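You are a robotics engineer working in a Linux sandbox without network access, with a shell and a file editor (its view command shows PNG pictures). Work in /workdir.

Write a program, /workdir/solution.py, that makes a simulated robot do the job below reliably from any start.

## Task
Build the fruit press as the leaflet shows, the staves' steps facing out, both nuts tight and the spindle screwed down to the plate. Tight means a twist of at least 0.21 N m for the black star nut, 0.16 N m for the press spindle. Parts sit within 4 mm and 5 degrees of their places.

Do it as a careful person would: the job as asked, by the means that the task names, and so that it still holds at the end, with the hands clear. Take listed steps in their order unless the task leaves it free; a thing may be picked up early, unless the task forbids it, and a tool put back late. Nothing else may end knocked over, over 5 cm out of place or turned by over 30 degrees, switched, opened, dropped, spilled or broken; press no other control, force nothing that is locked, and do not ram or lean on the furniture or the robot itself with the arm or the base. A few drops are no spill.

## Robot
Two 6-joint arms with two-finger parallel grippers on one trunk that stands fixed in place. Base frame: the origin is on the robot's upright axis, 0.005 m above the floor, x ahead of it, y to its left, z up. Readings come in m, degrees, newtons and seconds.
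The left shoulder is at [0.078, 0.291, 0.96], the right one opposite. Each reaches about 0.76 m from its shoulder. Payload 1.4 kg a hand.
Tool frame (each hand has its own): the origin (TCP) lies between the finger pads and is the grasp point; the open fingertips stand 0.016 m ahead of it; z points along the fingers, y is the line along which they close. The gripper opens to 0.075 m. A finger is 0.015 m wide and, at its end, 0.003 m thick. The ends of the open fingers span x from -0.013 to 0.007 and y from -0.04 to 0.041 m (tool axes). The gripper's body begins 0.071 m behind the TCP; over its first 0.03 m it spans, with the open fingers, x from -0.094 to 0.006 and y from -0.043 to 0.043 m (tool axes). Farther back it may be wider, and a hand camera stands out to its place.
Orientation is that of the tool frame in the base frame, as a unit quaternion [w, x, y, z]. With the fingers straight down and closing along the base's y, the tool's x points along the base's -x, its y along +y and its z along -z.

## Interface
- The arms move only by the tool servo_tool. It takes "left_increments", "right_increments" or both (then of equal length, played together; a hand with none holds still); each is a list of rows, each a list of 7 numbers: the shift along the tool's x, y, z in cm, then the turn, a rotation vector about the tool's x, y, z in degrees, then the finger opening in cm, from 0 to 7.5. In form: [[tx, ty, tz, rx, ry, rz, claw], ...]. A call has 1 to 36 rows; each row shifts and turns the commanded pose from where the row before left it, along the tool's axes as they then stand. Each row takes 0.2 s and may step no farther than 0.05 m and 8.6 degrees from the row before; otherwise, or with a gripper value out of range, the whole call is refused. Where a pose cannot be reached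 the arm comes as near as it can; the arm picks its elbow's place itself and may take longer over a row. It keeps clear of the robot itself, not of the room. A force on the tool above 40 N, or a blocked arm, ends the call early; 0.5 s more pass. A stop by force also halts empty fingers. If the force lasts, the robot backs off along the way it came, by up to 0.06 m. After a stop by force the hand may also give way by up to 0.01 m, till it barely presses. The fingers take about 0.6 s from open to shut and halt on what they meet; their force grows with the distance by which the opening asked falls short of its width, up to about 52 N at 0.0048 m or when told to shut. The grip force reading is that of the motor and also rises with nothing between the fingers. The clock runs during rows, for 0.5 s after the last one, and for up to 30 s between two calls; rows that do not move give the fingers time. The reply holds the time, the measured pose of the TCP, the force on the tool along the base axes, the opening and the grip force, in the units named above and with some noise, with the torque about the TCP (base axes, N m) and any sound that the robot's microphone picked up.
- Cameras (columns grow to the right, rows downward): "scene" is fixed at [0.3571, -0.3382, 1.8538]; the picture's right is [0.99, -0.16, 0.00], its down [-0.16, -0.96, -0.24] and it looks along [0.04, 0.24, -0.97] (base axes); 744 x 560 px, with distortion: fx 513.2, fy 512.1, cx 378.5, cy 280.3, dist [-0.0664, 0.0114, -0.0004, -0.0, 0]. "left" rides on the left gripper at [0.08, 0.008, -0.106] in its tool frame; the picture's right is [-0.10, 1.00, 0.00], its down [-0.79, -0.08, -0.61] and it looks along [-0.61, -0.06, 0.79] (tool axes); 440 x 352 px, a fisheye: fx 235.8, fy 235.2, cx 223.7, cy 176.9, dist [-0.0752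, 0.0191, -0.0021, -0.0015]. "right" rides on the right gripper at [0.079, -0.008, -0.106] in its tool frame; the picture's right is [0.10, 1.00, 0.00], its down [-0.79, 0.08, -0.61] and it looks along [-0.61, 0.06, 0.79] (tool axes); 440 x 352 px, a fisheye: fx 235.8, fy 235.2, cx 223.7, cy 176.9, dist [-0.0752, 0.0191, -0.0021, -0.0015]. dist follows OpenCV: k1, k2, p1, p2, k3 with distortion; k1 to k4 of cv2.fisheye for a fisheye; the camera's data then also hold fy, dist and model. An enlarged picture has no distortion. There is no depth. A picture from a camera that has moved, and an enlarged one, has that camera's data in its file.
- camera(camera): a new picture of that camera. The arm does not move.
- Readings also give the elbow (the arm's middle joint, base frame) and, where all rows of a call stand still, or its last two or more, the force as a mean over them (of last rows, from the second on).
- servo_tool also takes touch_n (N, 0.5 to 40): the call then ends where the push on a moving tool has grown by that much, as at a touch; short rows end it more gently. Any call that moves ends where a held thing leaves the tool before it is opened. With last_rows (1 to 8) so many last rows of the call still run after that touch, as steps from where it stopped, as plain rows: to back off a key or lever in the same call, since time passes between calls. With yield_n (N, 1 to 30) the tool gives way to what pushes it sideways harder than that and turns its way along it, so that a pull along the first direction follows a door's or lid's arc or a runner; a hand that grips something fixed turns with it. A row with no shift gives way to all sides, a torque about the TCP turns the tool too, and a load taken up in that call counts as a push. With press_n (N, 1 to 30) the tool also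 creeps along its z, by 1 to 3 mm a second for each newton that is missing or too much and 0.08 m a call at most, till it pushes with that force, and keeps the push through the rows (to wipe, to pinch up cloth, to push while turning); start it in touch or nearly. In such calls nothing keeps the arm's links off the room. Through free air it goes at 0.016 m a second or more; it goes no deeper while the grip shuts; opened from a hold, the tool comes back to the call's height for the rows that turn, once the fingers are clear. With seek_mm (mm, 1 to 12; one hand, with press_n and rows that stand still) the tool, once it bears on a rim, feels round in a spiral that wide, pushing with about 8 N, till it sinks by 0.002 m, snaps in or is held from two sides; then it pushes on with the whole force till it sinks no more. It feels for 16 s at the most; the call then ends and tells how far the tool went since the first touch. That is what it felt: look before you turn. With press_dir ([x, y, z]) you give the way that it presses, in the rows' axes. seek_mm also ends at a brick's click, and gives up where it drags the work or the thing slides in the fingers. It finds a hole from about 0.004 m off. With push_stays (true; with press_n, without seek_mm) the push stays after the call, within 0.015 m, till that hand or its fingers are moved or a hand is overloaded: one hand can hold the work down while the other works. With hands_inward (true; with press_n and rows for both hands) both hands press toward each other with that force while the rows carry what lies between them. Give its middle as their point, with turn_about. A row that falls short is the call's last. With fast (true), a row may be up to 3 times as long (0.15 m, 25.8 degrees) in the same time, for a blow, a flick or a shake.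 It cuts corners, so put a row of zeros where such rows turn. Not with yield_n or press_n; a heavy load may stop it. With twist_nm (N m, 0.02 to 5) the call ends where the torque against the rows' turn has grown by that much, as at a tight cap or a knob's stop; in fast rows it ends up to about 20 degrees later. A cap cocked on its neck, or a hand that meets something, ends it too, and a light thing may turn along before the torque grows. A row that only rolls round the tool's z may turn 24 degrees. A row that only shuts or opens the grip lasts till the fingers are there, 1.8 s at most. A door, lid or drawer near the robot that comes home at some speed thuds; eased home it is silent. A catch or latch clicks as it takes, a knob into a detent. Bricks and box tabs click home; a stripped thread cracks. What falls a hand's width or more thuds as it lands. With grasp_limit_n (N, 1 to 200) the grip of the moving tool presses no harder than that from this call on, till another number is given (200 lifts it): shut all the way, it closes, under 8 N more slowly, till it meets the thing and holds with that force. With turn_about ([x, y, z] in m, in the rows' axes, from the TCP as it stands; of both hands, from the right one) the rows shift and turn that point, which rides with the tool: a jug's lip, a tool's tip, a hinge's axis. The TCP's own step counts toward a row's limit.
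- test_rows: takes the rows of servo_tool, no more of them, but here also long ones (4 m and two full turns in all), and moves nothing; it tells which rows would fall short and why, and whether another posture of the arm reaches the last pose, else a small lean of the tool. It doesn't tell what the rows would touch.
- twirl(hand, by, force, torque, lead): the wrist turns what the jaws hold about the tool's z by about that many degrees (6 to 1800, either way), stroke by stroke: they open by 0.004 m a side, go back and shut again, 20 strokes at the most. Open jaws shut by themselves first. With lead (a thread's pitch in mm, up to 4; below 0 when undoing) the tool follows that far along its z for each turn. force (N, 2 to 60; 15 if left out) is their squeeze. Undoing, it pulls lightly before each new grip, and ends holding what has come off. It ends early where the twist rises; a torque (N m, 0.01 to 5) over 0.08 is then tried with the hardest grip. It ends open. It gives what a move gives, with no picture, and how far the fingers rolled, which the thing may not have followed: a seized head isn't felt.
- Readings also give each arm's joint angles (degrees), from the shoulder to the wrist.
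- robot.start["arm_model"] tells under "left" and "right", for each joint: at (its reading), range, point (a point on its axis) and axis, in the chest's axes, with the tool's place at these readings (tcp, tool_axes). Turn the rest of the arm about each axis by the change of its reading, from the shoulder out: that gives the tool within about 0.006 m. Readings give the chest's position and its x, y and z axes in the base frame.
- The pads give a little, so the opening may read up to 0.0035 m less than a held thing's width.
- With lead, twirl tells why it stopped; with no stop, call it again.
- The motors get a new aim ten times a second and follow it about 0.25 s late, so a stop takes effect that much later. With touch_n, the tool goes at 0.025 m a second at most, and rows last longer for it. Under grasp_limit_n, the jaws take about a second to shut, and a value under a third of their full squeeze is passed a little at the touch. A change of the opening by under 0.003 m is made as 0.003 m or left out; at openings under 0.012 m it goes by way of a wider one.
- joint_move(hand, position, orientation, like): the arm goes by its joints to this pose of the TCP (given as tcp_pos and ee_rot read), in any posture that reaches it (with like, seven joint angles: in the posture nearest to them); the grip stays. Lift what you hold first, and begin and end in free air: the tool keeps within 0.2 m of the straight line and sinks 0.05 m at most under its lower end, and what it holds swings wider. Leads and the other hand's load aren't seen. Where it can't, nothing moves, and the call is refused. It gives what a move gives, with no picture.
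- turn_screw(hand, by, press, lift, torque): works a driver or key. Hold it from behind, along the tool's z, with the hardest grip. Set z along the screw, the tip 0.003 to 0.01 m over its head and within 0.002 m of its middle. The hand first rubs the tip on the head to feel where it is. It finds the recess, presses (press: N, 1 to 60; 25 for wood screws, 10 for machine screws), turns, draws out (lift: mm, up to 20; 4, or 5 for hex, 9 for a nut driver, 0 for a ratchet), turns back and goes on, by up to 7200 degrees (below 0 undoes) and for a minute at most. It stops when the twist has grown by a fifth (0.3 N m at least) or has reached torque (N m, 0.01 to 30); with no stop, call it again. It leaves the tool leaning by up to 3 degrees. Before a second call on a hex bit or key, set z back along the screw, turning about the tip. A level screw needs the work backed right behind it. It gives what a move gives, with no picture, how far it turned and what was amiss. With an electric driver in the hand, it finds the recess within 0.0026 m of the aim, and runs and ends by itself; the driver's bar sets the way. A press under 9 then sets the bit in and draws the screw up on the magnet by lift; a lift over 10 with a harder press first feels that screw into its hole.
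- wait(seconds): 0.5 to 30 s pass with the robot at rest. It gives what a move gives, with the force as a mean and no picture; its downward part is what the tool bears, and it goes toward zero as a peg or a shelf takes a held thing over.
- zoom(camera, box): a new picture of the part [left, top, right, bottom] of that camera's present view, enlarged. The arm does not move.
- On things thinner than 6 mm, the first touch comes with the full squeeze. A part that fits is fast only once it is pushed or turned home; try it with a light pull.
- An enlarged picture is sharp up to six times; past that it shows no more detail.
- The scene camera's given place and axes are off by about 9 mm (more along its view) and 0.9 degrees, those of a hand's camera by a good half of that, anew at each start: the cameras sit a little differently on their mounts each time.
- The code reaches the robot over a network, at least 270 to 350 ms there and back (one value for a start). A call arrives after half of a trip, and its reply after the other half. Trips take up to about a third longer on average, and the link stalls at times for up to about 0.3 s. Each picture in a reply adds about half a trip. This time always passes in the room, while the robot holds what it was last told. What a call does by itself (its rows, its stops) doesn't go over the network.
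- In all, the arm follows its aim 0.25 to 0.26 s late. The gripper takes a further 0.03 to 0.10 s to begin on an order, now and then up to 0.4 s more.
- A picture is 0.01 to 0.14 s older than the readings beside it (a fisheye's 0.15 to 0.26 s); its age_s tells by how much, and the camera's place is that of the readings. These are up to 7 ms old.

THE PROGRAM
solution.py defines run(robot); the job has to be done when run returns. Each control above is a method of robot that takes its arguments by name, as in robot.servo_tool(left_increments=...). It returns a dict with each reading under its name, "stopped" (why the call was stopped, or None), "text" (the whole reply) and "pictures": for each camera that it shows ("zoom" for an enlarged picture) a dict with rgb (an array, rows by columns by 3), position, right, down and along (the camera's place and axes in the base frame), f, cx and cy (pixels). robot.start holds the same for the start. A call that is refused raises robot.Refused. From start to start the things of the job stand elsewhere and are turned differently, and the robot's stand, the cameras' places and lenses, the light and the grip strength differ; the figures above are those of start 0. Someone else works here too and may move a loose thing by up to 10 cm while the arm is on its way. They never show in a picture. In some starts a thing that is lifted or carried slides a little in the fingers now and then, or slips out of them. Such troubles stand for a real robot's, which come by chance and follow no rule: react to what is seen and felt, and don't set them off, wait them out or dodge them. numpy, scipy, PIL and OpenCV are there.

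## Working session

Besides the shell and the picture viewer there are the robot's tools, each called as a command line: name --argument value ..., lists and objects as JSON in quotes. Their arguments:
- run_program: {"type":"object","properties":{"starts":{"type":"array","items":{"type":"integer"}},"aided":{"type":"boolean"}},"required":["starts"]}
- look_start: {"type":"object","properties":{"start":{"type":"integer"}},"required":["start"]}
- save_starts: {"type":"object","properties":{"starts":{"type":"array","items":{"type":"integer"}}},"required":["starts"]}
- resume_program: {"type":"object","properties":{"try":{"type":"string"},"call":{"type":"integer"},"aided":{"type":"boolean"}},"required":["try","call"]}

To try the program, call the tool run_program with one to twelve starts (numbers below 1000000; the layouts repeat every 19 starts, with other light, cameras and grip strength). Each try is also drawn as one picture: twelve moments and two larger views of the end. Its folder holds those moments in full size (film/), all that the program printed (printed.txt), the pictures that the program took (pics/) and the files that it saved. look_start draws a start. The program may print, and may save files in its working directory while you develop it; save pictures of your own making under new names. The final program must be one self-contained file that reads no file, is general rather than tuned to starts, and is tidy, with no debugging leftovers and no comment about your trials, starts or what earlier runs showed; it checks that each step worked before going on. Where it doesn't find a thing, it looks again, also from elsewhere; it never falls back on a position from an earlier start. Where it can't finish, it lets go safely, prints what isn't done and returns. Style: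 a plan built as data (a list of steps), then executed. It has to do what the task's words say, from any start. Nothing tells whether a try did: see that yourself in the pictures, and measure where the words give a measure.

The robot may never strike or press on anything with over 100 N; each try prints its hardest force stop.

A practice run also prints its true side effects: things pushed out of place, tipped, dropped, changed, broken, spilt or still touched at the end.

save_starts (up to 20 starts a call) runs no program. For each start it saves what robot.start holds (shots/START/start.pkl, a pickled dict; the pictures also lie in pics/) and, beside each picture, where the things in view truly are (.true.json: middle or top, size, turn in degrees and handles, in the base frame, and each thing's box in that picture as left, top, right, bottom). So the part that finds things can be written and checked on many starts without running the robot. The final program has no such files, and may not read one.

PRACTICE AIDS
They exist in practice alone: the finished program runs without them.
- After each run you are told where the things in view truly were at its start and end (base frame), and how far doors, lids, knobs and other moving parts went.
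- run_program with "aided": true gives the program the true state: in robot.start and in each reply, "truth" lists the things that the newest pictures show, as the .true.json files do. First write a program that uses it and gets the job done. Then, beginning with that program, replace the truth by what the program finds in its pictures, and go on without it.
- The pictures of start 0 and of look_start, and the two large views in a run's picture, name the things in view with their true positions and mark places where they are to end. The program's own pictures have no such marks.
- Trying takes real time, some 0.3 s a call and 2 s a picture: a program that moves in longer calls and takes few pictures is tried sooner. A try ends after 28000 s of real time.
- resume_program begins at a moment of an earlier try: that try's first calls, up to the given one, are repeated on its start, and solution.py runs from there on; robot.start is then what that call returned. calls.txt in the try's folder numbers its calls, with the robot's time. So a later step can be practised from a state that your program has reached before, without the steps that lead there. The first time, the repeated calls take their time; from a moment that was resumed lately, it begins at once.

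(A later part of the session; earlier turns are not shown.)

```bash
cd /workdir && cat src/d_kin.py src/e_arm.py
```

```text
# ---------------------------------------------------------------- kinematics, in the frame of an arm's shoulder

SHOULDER = {"left": np.array([0.06, 0.3, 0.957]), "right": np.array([0.06, -0.3, 0.957])}
READING_ROOT = {hand: pose([*place[:2], 0.96]) for hand, place in SHOULDER.items()}
MIRROR = {"left": np.array([-1, 1, 1, 1, -1, -1]), "right": np.ones(6)}
READING_ZERO = np.array([0, 0, 0, 0, 90, 0]) * DEG
JOINT_RANGE = np.array([[-140, -85, 20, -89, -89, -119], [140, 115, 172, 89, 89, 119]]) * DEG
OFFSET, UPPER, FORE, FORE_BEND, WRIST = 0.02, 0.264, 0.25225, 13.76 * DEG, 0.074
TCP = np.array([0.044, 0, 0.1663])
JOINT_AXES = (2, 1, 1, 1, 0, 2)
JOINT_PLACES = np.array([0 * Z, OFFSET * X, UPPER * Z, FORE * rot(-FORE_BEND * Y)[:, 2], WRIST * Z, 0 * Z])


def links(q):
    """The poses of the six links and of the tool."""
    T, out = np.eye(4), []
    for axis, place, angle in zip(JOINT_AXES, JOINT_PLACES, np.moveaxis(q, -1, 0)):
        T = T @ poses(place, axis_turn(axis, angle))
        out.append(T)
    return np.array(out + [T @ pose(TCP)])


def forward(q):
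    return links(q)[-1]


def jacobian(chain, point):
    """How a point that rides on the tool shifts and turns with each joint."""
    axes = chain[range(6), :3, JOINT_AXES]
    return np.c_[np.cross(axes, point - chain[:6, :3, 3]), axes].T


def inverse(T):
    """Joint angles for tool poses; a pose out of reach gives a straight elbow, which is out of range."""
    R = T[..., :3, :3]
    centre = T[..., :3, 3] - R @ TCP
    yaw = bearing(centre)
    R = axis_turn(2, -yaw) @ R
    total = np.arctan2(R[..., 0, 2], R[..., 2, 2]) % (2 * np.pi)
    swing = -np.arcsin(np.clip(R[..., 1, 2], -1, 1))
    roll = np.arctan2(R[..., 1, 0], R[..., 1, 1])
    out = norm(centre[..., :2], axis=-1) - OFFSET - WRIST * np.sin(total)
    up = centre[..., 2] - WRIST * np.cos(total)
    bend = np.arccos(np.clip((out ** 2 + up ** 2 - UPPER ** 2 - FORE ** 2) / (2 * UPPER * FORE), -1, 1))
    shoulder = np.arctan2(out, up) - np.arctan2(FORE * np.sin(bend), UPPER + FORE * np.cos(bend))
    elbow = bend + FORE_BEND
    return np.stack([yaw, shoulder, elbow, total - shoulder - elbow, swing, roll], -1)


def awkwardness(q):
    """A cost that grows toward the joints' ends, and is infinite where too little room is left to steer."""
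    room = np.minimum(q - JOINT_RANGE[0], JOINT_RANGE[1] - q) / DEG
    cost = (np.maximum(1 - room / [30, 30, 30, 20, 45, 25], 0) ** 2 * [1, 1, 2, 1, 3, 1]).sum(-1)
    return np.where((room > [3, 3, 4, 4, 10, 4]).all(-1), cost, np.inf)


def weight_torque(q):
    chain = links(q)
    masses = ((1, 1.3, JOINT_PLACES[2] / 2), (2, 1.0, JOINT_PLACES[3] / 2), (3, 0.45, JOINT_PLACES[4] / 2),
              (5, 1.15, (0.007, 0, 0.066)))
    return sum(-9.81 * mass * jacobian(chain, apply(chain[k], at))[2] * (np.arange(6) <= k) for k, mass, at in masses)


def read_pose(reading, hand):
    w, x, y, z = reading[hand + "_ee_rot"]
    return pose(reading[hand + "_tcp_pos"], Rotation.from_quat([x, y, z, w]).as_matrix())


def read_joints(reading, hand):
    """The motors' angles, sharpened with the finer readings of the tool's and the elbow's places."""
    q = (np.delete(reading[hand + "_joint angles"], 2) * DEG - READING_ZERO) * MIRROR[hand]
    chain, T = READING_ROOT[hand] @ links(q), read_pose(reading, hand)
    tool, elbow = chain[6, :3, 3], chain[2, :3, 3]
    J = np.vstack([jacobian(chain, tool), jacobian(chain, elbow)[:3] * (np.arange(6) < 2), np.eye(6)])
    miss = np.r_[T[:3, 3] - tool, rotvec(T[:3, :3] @ chain[6, :3, :3].T), reading[hand + "_elbow"] - elbow, np.zeros(6)]
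    weight = 1 / np.repeat([0.1, 0.9, 0.3, 0.6, 0.6], 3)
    return q + np.linalg.lstsq(J * weight[:, None], miss * weight, rcond=None)[0]


# ---------------------------------------------------------------- an arm with soft, sticky joints

STIFFNESS = np.array([80, 80, 80, 10, 10, 10])
TRAIL = np.array([0.3, 0.3, 0.3, 0.75, 0.75, 0.75])
FRICTION = np.array([0.55, 1.5, 0.95, 1.25, 1.3, 0.85]) * DEG
JERK = np.array([0.12, 0.3, 0.35, 0.14, 0.12, 0.12]) * DEG
SAG = np.array([0, 0.035, 0.035, 0.22, 0.2, 0]) * DEG
JOINT_SETS = np.array(list(itertools.product((0, 1), repeat=6))[1:])
WIDE_OPEN = 0.075


class Trouble(Exception):
    """A step did not work out."""


class Stopped(Trouble):
    """The robot ended a move early."""


class Blocked(Trouble):
    """There is no free way to a posture."""


def finger_mesh(side):
    return Mesh([loft([[(x0, side * a, z), (x1, side * a, z), (x1, side * b, z), (x0, side * b, z)]
                       for z, x0, x1, a, b in FINGER], BLACK)])


def arm_balls():
    """Balls that cover an arm with some room to spare: link, finger side, x, y, z and radius."""
    balls = []
    for z in (14.8, 10, 4, -3, -11, -20, -31, -43, -55):
        x0, x1, inner, outer = (np.interp(-z, -FINGER[:, 0], FINGER[:, k]) for k in range(1, 5))
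        r = (outer - inner) / 2
        for x, side in grid(np.linspace(x0 + r, x1 - r, int((x1 - x0) / (5 + 1.5 * r)) + 1), (-1, 1)):
            balls.append((6, side, x, side * (inner + r), z, r + max(-z, 0) / 20))
    balls += [(6, 0, x, y, -78, 21) for x, y in grid((-80, -56, -32, -9), (-30, -10, 10, 30))]
    balls += [(6, 0, -44, 0, z, 39) for z in (-110, -145, -180)]
    balls += [(6, 0, x, 0, -115, 16) for x in (10, 35, 60)] + [(6, 0, 88, y, -115, 26) for y in (-7, 7)]
    balls += [(3, 0, 0, 0, 0, 52), (3, 0, -55, 0, 74, 50), (3, 0, -45, 0, 30, 45)]
    balls += [(2, 0, -60, 0, z, 55) for z in range(50, 251, 50)] + [(2, 0, -15, 0, 0, 70)]
    balls += [(1, 0, 0, 0, z, 45) for z in (170, 220)]
    balls = np.array(balls)
    return balls[:, 0].astype(int), balls[:, 1], balls[:, 2:5] * MM, balls[:, 5] * MM


BALL_LINK, BALL_SIDE, BALL_PLACE, BALL_RADIUS = arm_balls()
FINGER_MESHES = [finger_mesh(side) for side in (-1, 1)]
GRIPPER_MESH = Mesh([box(-95, 8, -50, 50, -92, -59, UNKNOWN), column([(33, -200), (33, -92)], UNKNOWN, 10, (-44, 0)),
                     box(-15, 105, -20, 20, -132, -109, UNKNOWN)])
LINK_MESHES = [Mesh([solid]) for solid in (
    column([(52, -65), (52, 45)], UNKNOWN, 10), box(-38, 38, -48, 48, -35, 300, UNKNOWN),
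    box(-100, -15, -42, 42, -30, 280, UNKNOWN), box(-90, 38, -40, 40, -38, 108, UNKNOWN))] + [None, None]


class Arm:
    """Where an arm truly is, as far as the cameras have shown, and how to bring it somewhere in spite of friction."""

    def __init__(self, robot, hand, belief):
        self.robot, self.hand, self.belief = robot, hand, belief
        self.root = link = Frame(pose(SHOULDER[hand], -0.8 * DEG * Y))
        belief.loosen(link, (9, 9, 4), (0.3, 0.4, 0.3))
        self.links = []
        for axis, doubt, mesh in zip(JOINT_AXES, (0.7, 0.4, 0.4, 2.5, 1.8, 2.2), LINK_MESHES):
            link = Frame(pose(), Frame(pose(), link), mesh)
            belief.loosen(link, 0, doubt * np.eye(3)[axis])
            self.links.append(link)
        self.flange = Frame(pose(TCP), link)
        self.tool = Frame(pose(), self.flange, GRIPPER_MESH)
        self.fingers = [Frame(pose(), self.tool, mesh) for mesh in FINGER_MESHES]
        self.bodies = [*self.links[:4], self.tool, *self.fingers]
        mount = inv(read_pose(robot.start, hand)) @ camera_pose(robot.start["pictures"][hand])
        self.eye = Eye(robot, hand, Frame(mount, self.tool))
        belief.loosen(self.flange, 1, 0.3).loosen(self.eye.frame, 5, 0.5)
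        self.q = self.aim = read_joints(robot.start, hand)
        self.opening = self.width = min(robot.start[hand + "_width"], WIDE_OPEN)
        self.lag, self.kick = np.array([FRICTION, FRICTION]), np.zeros((2, 6))
        self.held = None
        self.note(robot.start)

    def give(self):
        torque = STIFFNESS * (self.aim - self.q) - weight_torque(self.q)
        return -0.17 * DEG * np.tanh(torque / 0.3) - SAG * torque

    def note(self, reading):
        q = read_joints(reading, self.hand)
        keep = np.exp(-norm(q - self.q) / (40 * DEG) - 0.02)
        self.q, self.width = q, reading[self.hand + "_width"]
        for link, axis, place, angle in zip(self.links, JOINT_AXES, JOINT_PLACES, q + self.give()):
            link.parent.local = poses(place, axis_turn(axis, angle))
        for finger, side in zip(self.fingers, (-1, 1)):
            finger.local = pose(side * self.width / 2 * Y)
        play, fresh = keep * twist(self.tool.local), np.sqrt(1 - keep ** 2)
        self.tool.local = pose(play[:3], play[3:])
        self.belief.loosen(self.tool, 0.7 * fresh, 0.15 * fresh, keep=keep)

    def offsets(self):
        return self.give() + [rotvec(link.local[:3, :3])[axis] for link, axis in zip(self.links, JOINT_AXES)]

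    def solve(self, T):
        """The joint readings at which the tool truly has these poses."""
        return inverse(inv(self.root.T) @ T @ (inv(self.flange.local) @ pose(TCP))) - self.offsets()

    def toward(self, T):
        """As solve, but exact for poses near the present one."""
        return self.q + self.solve(T) - self.solve(self.tool.T)

    def chain(self, q):
        chain = self.root.T @ links(q + self.offsets())
        chain[6] = chain[5] @ self.flange.local
        return chain

    def balls(self, chain, opening):
        T = np.moveaxis(chain[BALL_LINK], 0, -3)
        places = BALL_PLACE + np.multiply.outer(opening, BALL_SIDE[:, None] * Y / 2)
        return np.einsum("...ij,...j->...i", T[..., :3, :3], places) + T[..., :3, 3]

    def strain(self, force, point, q):
        """How far the motors' aims must lead for the tool to exert a force at one of its points."""
        chain = self.chain(q)
        return force @ jacobian(chain, apply(chain[6], point))[:3] / STIFFNESS

    def burden(self, q):
        if self.held is None:
            return np.zeros(6)
        return self.strain(9.81 * self.held.kind.mass * Z, apply(self.held.local, self.held.mesh.centre), q)

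    def send(self, aims, **options):
        rows = []
        for aim in np.clip(aims, *JOINT_RANGE):
            step = twist(inv(forward(self.aim)) @ forward(aim))
            count = int(max(norm(step[:3]) / 0.046, norm(step[3:]) / (8 * DEG))) + 1
            way = forward(np.linspace(self.aim, aim, count + 1))
            for A, B in zip(way, way[1:]):
                rows.append([*(twist(inv(A) @ B) / np.repeat([0.01, DEG], 3)).tolist(), float(self.opening * 100)])
            self.aim = aim
        for k in range(0, len(rows), 36):
            reading = self.robot.servo_tool(**{self.hand + "_increments": rows[k:k + 36]}, **options)
            if reading["stopped"]:
                self.regain(reading)
                raise Stopped(reading["stopped"])
        self.note(reading)

    def regain(self, reading):
        """After a stop the motors' aim is unknown: set it to where the arm stands."""
        self.aim = read_joints(reading, self.hand)
        T = READING_ROOT[self.hand] @ forward(self.aim)
        with contextlib.suppress(self.robot.Refused):
            reading = self.robot.joint_move(hand=self.hand, position=T[:3, 3].tolist(),
                                            orientation=np.roll(Rotation.from_matrix(T[:3, :3]).as_quat(), 1).tolist(),
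                                            like=list(reading[self.hand + "_joint angles"]))
        self.note(reading)

    def follow(self, path, learn=True, extra=0.0, **options):
        """Go along joint angles, one set a row, leading each joint by its friction; then ease off."""
        path = np.vstack([self.q, path])
        speed = np.diff(path, axis=0)
        way = np.clip(speed / (0.04 * DEG), -1, 1)
        burden = np.linspace(self.burden(path[0]), self.burden(path[-1]), len(speed))
        aims = path[1:] + way * np.where(way > 0, *self.lag) + burden + extra
        self.send([*(aims + TRAIL * speed), aims[-1], aims[-1], path[-1] + burden[-1]], **options)
        if learn:
            steady = (np.abs(way[-3:].mean(0)) > 0.99) & (np.abs(speed[-3:].sum(0)) > 0.3 * DEG)
            short = np.clip((path[-1] - self.q) * way[-1] * steady, -DEG, DEG)
            self.lag[(way[-1] < 0).astype(int), range(6)] += 0.45 * short
            self.lag = np.clip(self.lag, 0.3 * FRICTION, 2 * FRICTION)

    def travel(self, waypoints):
        path = [self.q]
        for goal in waypoints:
            start = path[-1]
            way = forward(np.linspace(start, goal, 5))
            steps = np.array([twist(inv(A) @ B) for A, B in zip(way, way[1:])])
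            count = int(max(norm(steps[:, :3], axis=1).sum() / 0.03, norm(steps[:, 3:], axis=1).sum() / (5.2 * DEG))) + 3
            t = np.linspace(0, 1, count)[1:, None]
            path += list(start + (goal - start) * t * t * (3 - 2 * t))
        self.follow(path[1:])

    def glide(self, T, step=0.006, learn=True, circle=0.0):
        """Move the tool along a straight line, or in level circles round that line."""
        start = self.tool.T
        move = twist(inv(start) @ T)
        t = np.linspace(0, 1, int(max(norm(move[:3]) / step, norm(move[3:]) / (2 * DEG), 28 * (circle > 0))) + 2)[1:]
        way = np.array([start @ pose(k * move[:3], k * move[3:]) for k in (np.minimum(3 * t, 1) if circle else t)])
        aside = axis_turn(2, 5 * np.pi * t)[:, 0] * circle * np.minimum(1.6 * np.sin(np.pi * t), 1)[:, None]
        self.follow(self.toward(shifted(way, aside)), learn)

    def nudge(self, change):
        """Turn joints by small angles; the smallest are made by a short pulse, which jerks less than a steady pull."""
        start, way, size = self.q, np.sign(change), np.abs(change)
        slot, small = ((way < 0).astype(int), range(6)), size < 0.5 * DEG
        rest = start + change + self.burden(start)
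        pull = rest + way * self.lag[slot] * ~small
        pulse = pull + way * (1.45 * self.lag[slot] + self.kick[slot] + size) * small
        self.send([pull] * (0 if small.all() else 3) + [pulse, rest])
        short = np.clip(size - (self.q - start) * way, -0.7 * DEG, 0.7 * DEG)
        LOG("    nudge", change / DEG, (self.q - start) / DEG)  # DEV
        stuck = short > 0.7 * size
        self.kick[slot] = np.clip(self.kick[slot] + (short + 0.08 * DEG * stuck) * small, -0.6 * FRICTION, 0.9 * DEG)
        self.lag[slot] = np.clip(self.lag[slot] + 0.45 * short * ~small, 0.3 * FRICTION, 2 * FRICTION)

    def swing(self, point):
        """How a point of the tool moves for each metre that the shoulder alone lifts it."""
        way = jacobian(self.chain(self.q), apply(self.tool.T, point))[:3, 1]
        return way / way[2], np.eye(6)[1] / way[2]

    def miss(self, T, point):
        now = self.tool.T
        return np.r_[apply(T, point) - apply(now, point), rotvec(T[:3, :3] @ now[:3, :3].T)]

    def settle(self, T, weight, point=(0, 0, 0), tries=8):
        """Bring the tool to a pose, judged at one of its points, with the joints that move most finely."""
        for left in range(tries, -1, -1):
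            miss = weight @ self.miss(T, point)
            LOG("   settle", self.miss(T, point) / np.repeat([MM, DEG], 3), norm(miss))  # DEV
            if norm(miss) < 1 + 0.06 * (tries - left) or not left:
                return norm(miss)
            J = weight @ jacobian(self.chain(self.q), apply(self.tool.T, point))
            used = J * JOINT_SETS[:, None]
            changes = np.linalg.solve(used.transpose(0, 2, 1) @ used + np.eye(6) / (12 * DEG) ** 2, (miss @ used)[..., None])[..., 0]
            rest = norm(changes @ J.T - miss, axis=1)
            roughness = JOINT_SETS @ (norm(J, axis=0) * JERK) ** 2
            self.nudge(changes[np.argmin(roughness + rest ** 2 + 1e3 * np.maximum(rest - 0.75, 0))])

    def grip(self, opening, squeeze=200):
        self.opening = float(np.clip(opening, 0, WIDE_OPEN))
        self.send([self.aim] * 2, grasp_limit_n=squeeze)

    def relax(self):
        self.send([self.q + self.burden(self.q)])


class Shadow:
    """The room that an arm now takes, as an obstacle."""

    def __init__(self, arm, margin=0.015):
        self.centres, self.radii = arm.balls(arm.chain(arm.q), arm.width), BALL_RADIUS + margin

    def distance(self, points, within):
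        reach = within[:, None] + self.radii.max()
        near = np.all((points > self.centres.min(0) - reach) & (points < self.centres.max(0) + reach), 1)
        distance = within.copy()
        distance[near] = (cdist(points[near], self.centres) - self.radii).min(1)
        return distance


def tolerance(mm, degrees, axes=np.eye(3)):
    """Weights under which a shift of `mm` along one of the axes (columns), or a turn of `degrees`, counts as one."""
    weight = np.diag(1 / np.r_[np.ones(3) * mm * MM, np.ones(3) * degrees * DEG])
    weight[:3, :3] = weight[:3, :3] @ inv(axes)
    return weight
```

```bash
cd /workdir && cat src/f_plan.py src/g_find.py
```

```text
# ---------------------------------------------------------------- planning

class Thing(Frame):
    """Something in the room."""

    def __init__(self, kind, T, parent):
        super().__init__(T, None, kind.mesh)
        self.kind = kind
        self.put(T, parent)

    def skin(self):
        return apply(self.T, self.kind.skin)

    def centre(self):
        return apply(self.T, self.mesh.centre)

    def distance(self, points, within):
        """The distance of points from the thing, where that is less than `within`."""
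        near = cdist([self.centre()], points)[0] < self.mesh.radius + within
        distance = within.copy()
        if near.any():
            distance[near] = self.kind.distance(apply(inv(self.T), points[near]))
        return distance


def room(points, obstacles, radius=0.0, enough=0.03):
    """The least gap between the obstacles and each set of balls."""
    radius = np.broadcast_to(radius, points.shape[:-1]).ravel()
    distance = within = radius + enough
    for obstacle in obstacles:
        distance = np.minimum(distance, obstacle.distance(points.reshape(-1, 3), within))
    return (distance - radius).reshape(points.shape[:-1]).min(-1)


def clearance(arm, q, obstacles, opening=None):
    """The least gap round an arm in each posture: with what it holds, or empty at another opening."""
    chain = arm.chain(q)
    gap = room(arm.balls(chain, max(arm.width, arm.opening) if opening is None else opening), obstacles, BALL_RADIUS)
    if opening is None and arm.held:
        gap = np.minimum(gap, room(apply(chain[6] @ arm.held.local, arm.held.kind.skin), obstacles))
    return gap


def raised(arm, q, height):
    """A posture with the tool higher up, and otherwise much the same."""
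    for _ in range(6):
        chain = arm.chain(q)
        J = jacobian(chain, chain[6, :3, 3]) * np.repeat([1, 0.1], 3)[:, None]
        q = np.clip(q + np.linalg.solve(J.T @ J + 4e-4 * np.eye(6), J[2] * height / 6), *(JOINT_RANGE + [[3 * DEG], [-3 * DEG]]))
    return q


def route(arm, goal, obstacles):
    """Waypoints in joint space that keep clear of the obstacles, or None."""
    ends = np.array([arm.q, goal])
    tight = np.minimum(clearance(arm, ends, obstacles), 0.022) - 0.002
    if tight[1] < -0.006:
        return None
    span = np.array([0.5, 0.5, 0.4, 0.24, 0.17, 0.1])
    nodes = [*ends, *[raised(arm, q, h) for q in (*ends, ends.mean(0)) for h in (0.04, 0.09, 0.16, 0.26)]]
    rng = np.random.default_rng(0)
    for extra in (0, 40):
        nodes += [nodes[k % 14] + rng.normal(0, 18 * DEG, 6) for k in range(extra)]
        points = np.array([q for k, q in enumerate(nodes) if k < 2 or (
            (q > JOINT_RANGE[0]).all() and (q < JOINT_RANGE[1]).all() and clearance(arm, q, obstacles) > 0.008)])
        cost = cdist(points * span, points * span) + 0.05
        known = set()
        while True:
            length, before = dijkstra(cost, indices=1, return_predecessors=True)
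            if length[0] > 100:
                break
            way = [0]
            while way[-1] != 1:
                way.append(before[way[-1]])
            legs = [leg for leg in zip(way, way[1:]) if leg not in known]
            if not legs:
                return points[way[1:]]
            a, b = legs[0]
            q = np.linspace(points[a], points[b], int(cost[a, b] / 0.012))
            needed = np.minimum((tight + 0.2 * cdist(q * span, ends * span)).min(1), 0.02)
            if (clearance(arm, q, obstacles) < needed).any():
                cost[a, b] = cost[b, a] = 1000
            known.add((a, b))
    return None


def viewpoints(arm, target, obstacles, distances, rolls=(0,)):
    """Free postures from which the hand's camera sees a point beside its fingers, and where the camera then is."""
    heading, slant, distance, roll = grid(np.arange(0, 360, 15) * DEG, np.arange(10, 75, 12) * DEG, distances, rolls).T
    sight = tool_axes(heading, slant, roll * DEG)
    place = target - sight[:, :, 2] * distance[:, None]
    q = arm.solve(poses(place, sight @ rot(14 * DEG * Y)) @ pose(-arm.eye.frame.local[:3, 3]))
    easy = np.flatnonzero(awkwardness(q) < 0.8)
    free = easy[clearance(arm, q[easy], obstacles, WIDE_OPEN) > 0.025]
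    return q[free], place[free]


KEY_BALLS = (BALL_LINK == 6) & ((BALL_PLACE[:, 2] > 0.014) | (BALL_PLACE[:, 0] > 0.08) | (BALL_PLACE[:, 2] < -0.17))
LIFT, LEAST_GAP = [pose(0.04 * Z)], 0.0012
Carry = namedtuple("Carry", "thing arm grasp to goal")


def rough_costs(world, kind, places):
    """For each place of a part, the cost of each grasp with each arm, heeding only the joints and the table."""
    tools = places[:, None] @ kind.grasps
    costs = np.full((len(places), 2, len(kind.grasps)), np.inf)
    down = tools[..., 2, 2] < 0.2
    for k, arm in enumerate(world.arms):
        costs[:, k][down] = awkwardness(arm.solve(tools[down]))
    some = np.isfinite(costs).any(1)
    low = np.zeros(some.shape, bool)
    low[some] = room(apply(tools[some], BALL_PLACE[KEY_BALLS]), [world.table], BALL_RADIUS[KEY_BALLS]) < 0
    return np.where(low[:, None], np.inf, costs + kind.costs)


def true_costs(world, kind, place, rough, gap, moves, obstacles):
    """The costs at one place, with the fingers `gap` off the part and room for the given moves from there."""
    costs = np.full(rough.shape, np.inf)
    others = [thing for thing in obstacles if thing is not world.table]
    for k, arm in enumerate(world.arms):
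        some = np.flatnonzero(np.isfinite(rough[k]))
        q = arm.solve(np.array([UPRIGHT, *moves])[:, None] @ place @ kind.grasps[some])
        cost = awkwardness(q).max(0) + kind.costs[some]
        some, q, cost = some[cost < np.inf], q[:, cost < np.inf], cost[cost < np.inf]
        balls = arm.balls(arm.chain(q), np.minimum(kind.widths[some] + 2 * gap, WIDE_OPEN))
        spare = room(balls, others, BALL_RADIUS, 0.01).min(0)
        clear = room(balls[0], [world.table, Thing(kind, place, None)], BALL_RADIUS, 0.01) > 0
        costs[k, some] = np.where(clear & (spare > 0), cost + 2 * (1 - spare / 0.01) ** 2, np.inf)
    return costs


def free_places(world, kind, obstacles):
    """Poses in which a part can be put down on the table for a while."""
    spots = apply(world.table.T, grid(np.arange(-0.32, 0.1, 0.035), np.arange(-0.56, 0.57, 0.035), [0.0]))
    reach = cdist(spots[:, :2], [arm.root.T[:2, 3] for arm in world.arms]).min(1)
    others = [thing for thing in obstacles if thing is not world.table]
    spare = room(spots[:, None] + 0.01 * Z, others, enough=0.13)
    chosen = []
    for k in np.argsort(np.abs(reach - 0.42) / 4 - spare):
        if 0.25 < reach[k] < 0.68 and spare[k] > 0.035 and all(norm(spots[k] - spot) > 0.045 for spot in chosen):
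            chosen.append(spots[k])
    yaws = np.arange(0, 359 / kind.turns, 45 if kind.turns == 1 else 22.5) * DEG
    places = np.array([yawed(yaw, spot) @ rest for spot in chosen[:50] for yaw in yaws for rest in kind.rests[:3]]).reshape(-1, 4, 4)
    skins = apply(places, kind.skin)
    on_top = (np.abs(apply(inv(world.table.T), skins)[..., :2]) < (0.345, 0.62)).all((1, 2))
    return places[on_top & (room(skins, others) > 0.015)]


def cheapest(starts, spots, goals):
    """The best way from a start to a goal by up to two spots: its cost, the rows that it uses and its first hold."""
    to_go = [goals.min(0)]
    for _ in range(2 if len(spots) else 0):
        to_go.append((spots + (spots + to_go[-1]).min(1, keepdims=True)).min(0) + 3)
    totals = starts + np.array(to_go)[:, None]
    hops, start, first = np.unravel_index(totals.argmin(), totals.shape)
    rows, hold = [start], first
    for onward in to_go[:hops][::-1]:
        spot = (spots[:, hold] + (spots + onward).min(1)).argmin()
        hold = (spots[spot] + onward).argmin()
        rows.append(len(starts) + spot)
    return totals.min(), rows + [len(starts) + len(spots) + goals[:, hold].argmin()], first


def plan_carry(world, parts, goals, moves, bias=0.0):
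    """The first carry on the best way to bring one of some like parts to one of the goals, or None.

    `moves` lead from a goal to where the hand must also be able to go; `bias` is added to the goals' costs.
    """
    kind, best = parts[0].kind, (np.inf, None)
    rest = [thing for thing in world.things if [thing] != parts]
    for by_table in (False, True):
        places = np.array([*[part.T for part in parts], *(free_places(world, kind, rest) if by_table else []), *goals])
        a, b = len(parts), len(places) - len(goals)
        costs, checked = rough_costs(world, kind, places) + 0.3, set()
        flat = costs.reshape(len(places), -1)
        for _ in range(120):
            total, rows, hold = cheapest(flat[:a], flat[a:b], flat[b:] + np.reshape(bias, (-1, 1)))
            if total == np.inf:
                break
            if checked.issuperset(rows):
                arm, grasp = divmod(hold, len(kind.grasps))
                carry = Carry(parts[rows[0]], world.arms[arm], grasp, places[rows[1]], rows[1] - b if len(rows) == 2 else None)
                LOG("  plan", kind.name, round(total, 2), rows, carry.arm.hand, grasp, "lean", round(LEANS[grasp % len(LEANS)] / DEG), len(checked))  # DEV
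                best = min(best, (total, carry), key=lambda option: option[0])
                break
            for row in set(rows) - checked:
                obstacles = [thing for thing in world.things if thing is not parts[row]] if row < a else rest
                gap, ways = (0.005, LIFT) if row < a else (0.012, LIFT) if row < b else (LEAST_GAP, moves)
                costs[row] = true_costs(world, kind, places[row], costs[row], gap, ways, obstacles)
                checked.add(row)
        if best[0] < 4.5:
            break
    return best[1]


def filling_costs(world, kind, places, moves):
    """For each place, the cost of filling all others afterwards: a part that is in can block the way to the next."""
    options = []
    for place, rough in zip(places, rough_costs(world, kind, places)):
        costs = true_costs(world, kind, place, rough, LEAST_GAP, moves, [t for t in world.things if t not in world.loose(kind)])
        option = []
        for arm, cost in zip(world.arms, costs):
            some = np.isfinite(cost)
            balls = arm.balls(arm.chain(arm.solve(place @ kind.grasps[some])), kind.widths[some] + 2 * LEAST_GAP)
            spare = [room(balls, [Thing(kind, other, None)] * (other != place).any().item(), BALL_RADIUS, 0.01) for other in places]
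            option.append(np.array([cost[some], *spare]))
        options.append(np.hstack(option))
    count = len(places)
    to_go = np.zeros(2 ** count)
    for filled in range(2 ** count - 2, 0, -1):
        present = np.array([filled >> k & 1 for k in range(count)], bool)
        ways = []
        for k in np.flatnonzero(~present):
            spare = options[k][1:][present].min(0)
            cost = np.where(spare > 0, options[k][0] + 2 * (1 - spare / 0.01) ** 2, np.inf)
            ways.append(cost.min(initial=50) + to_go[filled | 1 << k])
        to_go[filled] = min(ways)
    return to_go[1 << np.arange(count)]


# ---------------------------------------------------------------- finding things by their colours

CELL, CORNER, CELLS, BORDER = 0.004, np.array([0.0, -0.9]), (300, 450), 80


class Evidence:
    """What the colours in some views say of each place over the table, leaving out what known things explain."""

    def __init__(self, views, height):
        self.views, self.height, self.levels, self.looks = views, height, {}, []
        for view in views:
            looks = [likeness(view.colour, material) for material in range(len(LOOKS))]
            grey = np.clip(view.colour[..., 0] * 70 + 180, 0, 255).astype(np.uint8)
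            ground = cv2.medianBlur(grey, 2 * int(0.012 * view.f / norm(view.camera.T[:3, 3] - view.on_level(view.size / 2, height))) + 3)
            looks[STEEL] = np.minimum(cv2.blur(cv2.absdiff(grey, ground), (3, 3)) / np.float32(10), 1) * (1 - np.maximum(looks[WOOD], looks[RED]))
            looks[BLACK] = looks[GREY] = np.maximum(looks[BLACK], looks[GREY])
            self.looks.append(looks)
        self.open = [np.ones(view.size[::-1], np.float32) for view in views]
        for view in views:
            self.explain(view.blockers, [view])

    def explain(self, bodies, views):
        self.levels = {}
        for view, looks, unexplained in zip(self.views, self.looks, self.open):
            for body in (body for body in bodies if view in views and view.shows(body)):
                local = apply(inv(view.camera.T) @ body.T, body.mesh.points)
                corners = np.clip(view.pixels(local), -2e4, 2e4).astype(np.int32)[body.mesh.faces]
                ahead = local[body.mesh.faces, 2].min(1) > 0.005
                brush = np.ones((2 * int(0.002 * view.f / max(local[:, 2].mean(), 0.15)) + 3,) * 2, np.uint8)
                for material in np.unique(body.mesh.material):
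                    mask = np.zeros(unexplained.shape, np.uint8)
                    for triangle in corners[ahead & (body.mesh.material == material)]:
                        cv2.fillConvexPoly(mask, triangle, 1)
                    fits = 1 if material in (STEEL, WHITE) else cv2.dilate(looks[material], brush)
                    unexplained *= 1 - cv2.dilate(mask, brush) * fits

    def level(self, material, z):
        """For each cell, from -1 to 1, how much the place at height `z` over the table looks like a material."""
        key = material, round(z / 0.006)
        if key not in self.levels:
            total = np.zeros((*CELLS, 2), np.float32)
            cells = np.array([[0, CELL, CORNER[0]], [CELL, 0, CORNER[1]], [0, 0, self.height + key[1] * 0.006], [0, 0, 1]])
            for view, looks, unexplained in zip(self.views, self.looks, self.open):
                lens = np.array([[view.f, 0, view.middle[0], 0], [0, view.f, view.middle[1], 0], [0, 0, 1, 0]])
                total += cv2.warpPerspective(cv2.merge([(2 * looks[material] - 1) * unexplained, unexplained]),
                                             lens @ inv(view.camera.T) @ cells, CELLS[::-1], flags=cv2.WARP_INVERSE_MAP | cv2.INTER_LINEAR)
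            self.levels[key] = np.pad(total[..., 0] / (total[..., 1] + 0.7), BORDER)
        return self.levels[key]

    def votes(self, kind, T):
        """The places that should, and those just beside them that should not, look like a thing in a pose."""
        points, normals, materials = kind.samples
        own = apply(T, points)
        beside = own + 0.011 * unit((normals @ T[:3, :3].T + 0.1 * (own - own.mean(0))) * (1, 1, 0))
        outside = kind.distance(apply(inv(T), beside)) > 0.006
        for places, wanted, weight in ((own, materials, 1.0), (beside[outside], materials[outside], -0.4)):
            for place, material in zip(places, wanted):
                yield *np.round(place[:2] / CELL).astype(int) + BORDER, self.level(material, place[2]), weight / len(places)

    def score(self, kind, T):
        return float(sum(level[i, j] * weight for i, j, level, weight in self.votes(kind, shifted(T, -np.r_[CORNER, self.height]))))

    def candidates(self, kind, rests, count, table, yaws=None):
        """The likeliest poses of a kind of thing on the table, each with its score."""
        step = min(0.012 / kind.mesh.radius, 20 * DEG)
        options = [yawed(yaw) @ rest for rest in rests for yaw in (
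            np.arange(0, 2 * np.pi / (kind.turns if rest[2, 2] > 0.99 else 1), step) if yaws is None else yaws)]
        best, choice = np.full(CELLS, -np.inf, np.float32), np.zeros(CELLS, int)
        for number, T in enumerate(options):
            score = np.zeros(CELLS, np.float32)
            for i, j, level, weight in self.votes(kind, T):
                cv2.scaleAdd(level[i:i + CELLS[0], j:j + CELLS[1]], weight, score, score)
            choice[score > best] = number
            best = np.maximum(best, score)
        peaks = np.argwhere((best == ndimage.maximum_filter(best, 7)) & (best != 0))
        places = np.c_[CORNER + CELL * peaks, np.full(len(peaks), self.height)]
        order = np.argsort(-best[tuple(peaks.T)])
        order = order[(np.abs(apply(inv(table), places[order])[:, :2]) < (0.38, 0.66)).all(1)]
        return [(best[tuple(peaks[k])], shifted(options[choice[tuple(peaks[k])]], places[k])) for k in order[:count]]

    def table(self):
        """The pose of the table's top: the rectangle of its size that holds the most green."""
        green = cv2.resize(np.maximum(self.level(TABLE, 0), -0.05), None, fx=0.5, fy=0.5, interpolation=cv2.INTER_AREA)
        size = tuple(int(side / (2 * CELL)) for side in np.ptp(BENCH.mesh.points, axis=0)[1::-1])
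        options = []
        for yaw in range(-70, 71):
            M = cv2.getRotationMatrix2D((green.shape[1] / 2, green.shape[0] / 2), -yaw, 1)
            sums = cv2.blur(cv2.warpAffine(green, M, green.shape[::-1]), size, borderType=cv2.BORDER_CONSTANT)
            _, score, _, place = cv2.minMaxLoc(sums)
            cell = (cv2.invertAffineTransform(M) @ (*place, 1))[::-1] * 2 - BORDER
            options.append((score, yaw, (*(CORNER + CELL * cell), self.height)))
        _, yaw, place = max(options)
        return yawed(yaw * DEG, place)
```

```bash
cd /workdir && cat src/h_world.py
```

```text
# ---------------------------------------------------------------- what is known of the room

STOCK = [(RACK, 1), (BAR, 1), (PLATE, 1), (HOLDER, 1), (BLACK_HOOP, 1), (STAVE, 8), (CUP, 1), (STEEL_HOOP, 1),
         (SPINDLE, 1), (NUT, 2)]


class World:
    """The arms, cameras and things, with one joint belief about where they all are."""

    def __init__(self, robot):
        self.robot, self.belief = robot, Belief()
        self.arms = [Arm(robot, hand, self.belief) for hand in HANDS]
        self.eye = Eye(robot, "scene", Frame(camera_pose(robot.start["pictures"]["scene"])))
        self.belief.loosen(self.eye.frame, (7, 7, 14), 0.7)
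        self.level = Frame(pose(0.74 * Z))
        self.things = [Thing(TRUNK, pose(), None)]
        self.table = self.base = self.leaflet = None
        self.parking = {arm: self.parking_posture(arm) for arm in self.arms}

    def parking_posture(self, arm):
        """A folded posture, turned outward till the arm hides little from the scene camera."""
        postures = np.array([(yaw * np.sign(arm.root.T[1, 3]), -22, 100, 70, 0, 0) for yaw in (60, 80, 100, 115, 130)]) * DEG
        spots, lens = grid(np.linspace(0.25, 0.8, 8), np.linspace(-0.65, 0.55, 14), [0.75]), self.eye.frame.T[:3, 3]
        lines = (spots + np.linspace(0, 1, 25)[:, None, None] * (lens - spots)).reshape(-1, 3)
        hidden = [(cdist(lines, balls) < BALL_RADIUS).any(1).sum() for balls in arm.balls(arm.chain(postures), WIDE_OPEN)]
        return postures[np.argmin(hidden + 3 * np.arange(len(postures)))]

    def loose(self, kind):
        return [thing for thing in self.things if thing.kind is kind and thing.parent is self.level]

    def other(self, arm):
        return self.arms[arm is self.arms[0]]

    def obstacles(self, arm):
        return [thing for thing in self.things if thing is not arm.held]

    def move(self, arm, q, alone=False):
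        """Bring an arm to a posture, parking the other one first if it is in the way."""
        other = self.other(arm)
        way = route(arm, q, [*self.obstacles(arm), Shadow(other)])
        if not alone and norm(other.q - self.parking[other]) > 0.1 and (way is None or clearance(arm, q, [Shadow(other, 0.04)]) < 0.01):
            self.move(other, self.parking[other], alone=True)
            way = route(arm, q, [*self.obstacles(arm), Shadow(other)])
        if way is None:
            raise Blocked(f"the {arm.hand} arm finds no free way")
        arm.travel(way)

    def move_any(self, options, alone=False):
        """Make the first of some moves (arm, posture) for which there is a way; gives its arm, or None."""
        for arm, q in itertools.islice(options, 8):
            with contextlib.suppress(Blocked):
                self.move(arm, q, alone)
                return arm
        return None

    def park(self):
        for arm in sorted(self.arms, key=lambda arm: -arm.tool.T[2, 3]):
            if norm(arm.q - self.parking[arm]) > 0.1:
                self.move(arm, self.parking[arm])

    def pictures(self, eyes, points, margin=0.012):
        views = [view for view in (eye.at(points, margin) for eye in eyes) if view]
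        for view in views:
            view.blockers = [body for arm in self.arms for body in arm.bodies]
        return views

    def frozen(self, views):
        """Make views independent of the arms' further moves."""
        blockers = [Frame(inv(self.level.T) @ body.T, self.level, body.mesh) for arm in self.arms for body in arm.bodies]
        for view in views:
            view.camera, view.blockers = Frame(inv(self.level.T) @ view.camera.T, self.level), blockers
        return views

    def look(self, eyes, bodies, reach=0.006, tries=1, regions=None):
        """Take pictures of some things and update the belief; gives how well the worst of them agrees."""
        regions = regions or [np.vstack([body.skin() for body in bodies])]
        views = [view for points in regions for view in self.pictures(eyes, points, 0.006 + reach)]
        return best_fit(self.belief, views, bodies, self.things, reach, tries)

    def hidden(self, target, place, blockers):
        """The share of the lines of sight to the surroundings of a point that are cut off."""
        ends = target + 0.015 * np.array([X, Y, -X, -Y, Z, 3 * Z])[:, None]
        lines = ends + np.linspace(0.045, max(norm(place - target) - 0.06, 0.05), 30)[:, None] * unit(place - ends)
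        return (room(lines, blockers, enough=0.005) < 0.002).mean()

    def peer(self, target, arms, distance, avoid=()):
        """Bring the camera of the handiest arm to where it looks down on a point, away from earlier viewpoints."""
        options = []
        for arm in arms:
            for q, place in zip(*viewpoints(arm, target, self.obstacles(arm), distance * np.array([1, 1.3, 1.7]), (-40, 0, 40))):
                way = unit(place - target)
                again = sum(np.exp(-norm(way - unit(old - target)) ** 2 / 0.3) for old in avoid)
                options.append((awkwardness(q) + 4 * norm(place - target) + 0.2 * norm(q - arm.q) + 3 * again - 3 * way[2], arm, q, place))
        options.sort(key=lambda option: option[0])
        return self.move_any((arm, q) for _, arm, q, place in options if self.hidden(target + 0.04 * Z, place, self.things) < 0.5)

    def watch(self, arm, target):
        """Have the other hand's camera see where an arm works from the side; gives the cameras to use."""
        other, own = self.other(arm), unit(arm.eye.frame.T[:3, 3] - target)
        blockers = [*self.obstacles(arm), Shadow(arm, 0)]

        def cost(place):
            return 3 * (unit(place - target) @ own) ** 4 + 4 * norm(place - target)

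        q, places = viewpoints(other, target, [*self.things, Shadow(arm, 0.06)], (0.24, 0.3, 0.38, 0.48, 0.6), (-40, 0, 40))
        costs = np.array([cost(place) for place in places]) + 0.5 * awkwardness(q) + 0.05 * norm(q - other.q, axis=1)
        options = sorted((costs[k] + 3 * self.hidden(target, places[k], blockers), k) for k in np.argsort(costs)[:120])
        here = other.eye.frame.T[:3, 3]
        staying = cost(here) + 3 * self.hidden(target, here, blockers) - 0.5
        if not other.eye.faces(target) or clearance(other, other.q, [Shadow(arm, 0.04)]) < 0.01:
            staying = np.inf
        self.move_any(((other, q[k]) for total, k in options if total < staying), alone=True)
        LOG("  watch", staying, options[:1], norm(other.eye.frame.T[:3, 3] - target), unit(other.eye.frame.T[:3, 3] - target) @ own)  # DEV
        return [arm.eye, other.eye, self.eye]

    def work_area(self, round_point=None, radius=0.24):
        points = apply(self.table.T, grid(np.linspace(-0.36, 0.15, 18), np.linspace(-0.64, 0.64, 44), [0.0, 0.09]))
        return points if round_point is None else points[norm((points - round_point)[:, :2], axis=1) < radius]

    def find_base(self):
        for arm in self.arms:
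            arm.travel([raised(arm, arm.q, 0.1), self.parking[arm]])
        evidence = Evidence([self.eye.zoom((0, 0), self.eye.size)], self.level.T[2, 3])
        table, before, best = evidence.table(), self.belief.save(), (0, None)
        self.base = Thing(BASE, self.level.T, self.level)
        guesses = [guess for start in range(0, 360, 90)
                   for guess in evidence.candidates(BASE, [UPRIGHT], 2, table, (start + np.arange(0, 90, 7.5)) * DEG)]
        for _, T in sorted(guesses, key=lambda guess: -guess[0]):
            self.level.local = T
            self.belief.reset(self.level, (15, 15, 12), (0, 0, 5))
            before = self.belief.save()
            quality = self.look([self.eye], [self.base], 0.025, 2)
            best = max(best, (quality, self.belief.save()), key=lambda option: option[0])
            self.belief.restore(before)
            if quality > GOOD_FIT:
                break
        if best[0] < POOR_FIT:
            raise Trouble("the press's base is nowhere to be seen")
        self.belief.restore(best[1])
        self.table = Thing(BENCH, shifted(table, (self.level.T - table)[2, 3] * Z), self.level)
        self.things += [self.base, self.table]
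        views = self.frozen(evidence.views)
        yaws = bearing(table[:3, 0]) + np.arange(-130, -49, 5) * DEG
        guesses = [shifted(T, (self.level.T - T)[2, 3] * Z) for _, T in evidence.candidates(LEAFLET, [UPRIGHT], 3, table, yaws)]
        self.leaflet = max((self.try_pose(LEAFLET, T, views, 0.04) for T in guesses), key=lambda option: option[0].quality)[1]
        self.things.append(self.leaflet)

    def try_pose(self, kind, T, views, reach, tilt=0.0):
        """Fit a supposed thing to frozen views, leaving the belief alone."""
        thing, belief = Thing(kind, T, self.level), Belief()
        turn = min(reach / kind.mesh.radius / DEG, 25)
        belief.loosen(thing, (reach / MM, reach / MM, tilt), (tilt, tilt, turn), pose(thing.centre()))
        for view in views:
            belief.loosen(view.camera, 0, 0.05 / norm(view.camera.T[:3, 3] - T[:3, 3]))
        return fit(belief, views, [thing], self.things, reach, 160)[thing], thing

    def missing(self, kind):
        return dict(STOCK)[kind] - sum(thing.kind is kind for thing in self.things)

    def seats(self, kind):
        """The poses in which a kind of part can stand in its rack or holder."""
        return [thing.T @ seat for thing in self.things for seat in SEATS.get((kind, thing.kind), ())]

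    def fit_table(self, views):
        self.things.remove(self.table)
        self.table.local = self.try_pose(BENCH, self.table.T, views, 0.03)[1].local
        self.things.append(self.table)

    def clear_views(self, views, thing, most=6):
        """The views that show a supposed thing best, from different sides."""
        skin, options, chosen = thing.skin(), [], []
        for view in views:
            uv = view.project(skin)
            if view.inside(uv).mean() > 0.5:
                others = [body for body in (*self.things, *view.blockers) if body is not self.table and view.overlap(body, thing)]
                depth = apply(inv(view.camera.T), skin)[:, 2]
                shown = (view.inside(uv) & (Rendering(view, others).cast(uv)[1] > depth)).mean()
                options.append([shown * np.sqrt(min(view.f / depth.mean(), 2000)), unit(view.camera.T[:3, 3] - skin[0]), view])
        while options and len(chosen) < most:
            options.sort(key=lambda option: option[0])
            _, way, view = options.pop()
            chosen.append(view)
            for option in options:
                option[0] *= 1 - 0.8 * np.exp(-norm(option[1] - way) ** 2 / 0.1)
        return chosen

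    def recognise(self, kind, T, views, evidence):
        """Fit a supposed thing; gives its merit, from edges and colours, and the thing."""
        views = self.clear_views(views, Thing(kind, T, None))
        tilt = 0 if T[2, 2] > 0.99 else 6
        options = [self.try_pose(kind, T, views, 0.007, tilt)]
        for turn in (45, 90, 135) if kind is STAVE and not tilt else ():
            if max(result.quality for result, _ in options) < GOOD_FIT:
                options.append(self.try_pose(kind, T @ yawed(turn * DEG), views, 0.007))
        T = max(options, key=lambda option: option[0].quality)[1].T
        options = [self.try_pose(kind, T @ look_alike, views, 0.003, tilt) for look_alike in kind.look_alikes]
        result, thing = max(options, key=lambda option: option[0].quality)
        colour = evidence.score(kind, thing.T)
        LOG("   cand", kind.name, T[:3, 3], round(T[2, 2], 1), colour, *result)  # DEV
        return (result.count > 25) * min(result.quality, (result.quality + colour) * 0.62), thing

    def take_stock(self, views, least=0.55):
        """Add the missing things that frozen views show."""
        evidence = Evidence(views, self.level.T[2, 3])
        evidence.explain([thing for thing in self.things if thing is not self.table], views)
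        for fallen, (kind, _) in itertools.product((False, True), STOCK):
            while self.missing(kind):
                rests = kind.rests[1:] if fallen and kind.rests[1:] else [UPRIGHT]
                guesses = evidence.candidates(kind, rests, self.missing(kind) + 1 + fallen, self.table.T)
                guesses += [(evidence.score(kind, T), T) for T in self.seats(kind)]
                options, found = [], []
                for score, T in sorted(guesses, key=lambda guess: -guess[0]):
                    if score > 0.1:
                        options.append(self.recognise(kind, T, views, evidence))
                for merit, thing in sorted(options, key=lambda option: -option[0]):
                    solid = [other for other in self.things if other.kind not in (BENCH, LEAFLET) and (kind, other.kind) not in SEATS]
                    if merit > least and self.missing(kind) and room(np.vstack([thing.skin(), thing.centre()]), solid) > -0.003:
                        found.append(thing)
                        self.things.append(thing)
                        self.belief.reset(thing, (1.5, 1.5, 0.3), (0, 0, 3), pose(thing.centre()))
                if not found:
                    break
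                evidence.explain(found, views)

    def calibrate(self, arm):
        """Learn where a hand's camera sits and how far the joints' readings are off; gives views of the table."""
        for opening, reach in ((WIDE_OPEN, 0.014), (0.025, 0.004), (WIDE_OPEN, 0.003)):
            arm.grip(opening)
            tips = np.vstack([apply(finger.T, finger.mesh.points[:16]) for finger in arm.fingers])
            best_fit(self.belief, [arm.eye.at(tips, 0.015)], arm.fingers, [arm.tool], reach, 3 if reach > 0.01 else 1)
        target, seen, views = apply(self.base.T, (0, -0.01, 0.07)), [], []
        for attempt in range(10):
            q, place = viewpoints(arm, target, [*self.things, Shadow(self.other(arm), 0.04)], (0.33, 0.42, 0.52), (-50, 0, 50) if seen else (0,))
            high = arm.balls(arm.chain(q), WIDE_OPEN)[..., 2].min(1) > self.base.T[2, 3] + (0.24 if len(seen) > 2 else 0.28)
            q, place = q[high], place[high]
            fresh = cdist(q * [1.5, 1, 1, 1.5, 1.5, 0.6], np.array(seen) * [1.5, 1, 1, 1.5, 1.5, 0.6]).min(1) if seen else -np.abs(q[:, 4:]).sum(1)
            self.move_any((arm, posture) for posture in q[np.argsort(awkwardness(q) + 2 * norm(place - target, axis=1) - fresh)])
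            seen.append(arm.q)
            reach = np.clip(2 * self.belief.doubt(self.base, arm.eye.frame), 0.006, 0.05)
            quality = self.look([arm.eye], [self.base], reach, 8)
            LOG("  cal", arm.hand, arm.q / DEG, reach / MM, quality, arm.offsets() / DEG)  # DEV
            if attempt > 2 and quality > POOR_FIT:
                views.append(self.frozen(arm.eye.tiles(self.work_area(target, 0.36))))
            if len(views) == 3:
                return sum(views, [])
        raise Trouble(f"the {arm.hand} hand's camera does not recognise the base")

    def survey(self):
        self.find_base()
        views = []
        for arm in self.arms:
            views += self.calibrate(arm)
            side = np.sign((inv(self.table.T) @ arm.root.T)[1, 3] - (inv(self.table.T) @ self.other(arm).root.T)[1, 3])
            for aside in (0.2, 0.38):
                target = apply(self.table.T, (-0.2, (inv(self.table.T) @ self.base.T)[1, 3] + aside * side, 0.03))
                if self.peer(target, [arm], 0.34):
                    views += self.frozen(arm.eye.tiles(self.work_area(target)))
            self.park()
        self.look([self.eye], [self.base])
        views += self.frozen(self.eye.tiles(self.work_area()))
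        CHECKPOINT(self, "survey", views)  # DEV
        self.fit_table(views)
        self.take_stock(views)
```

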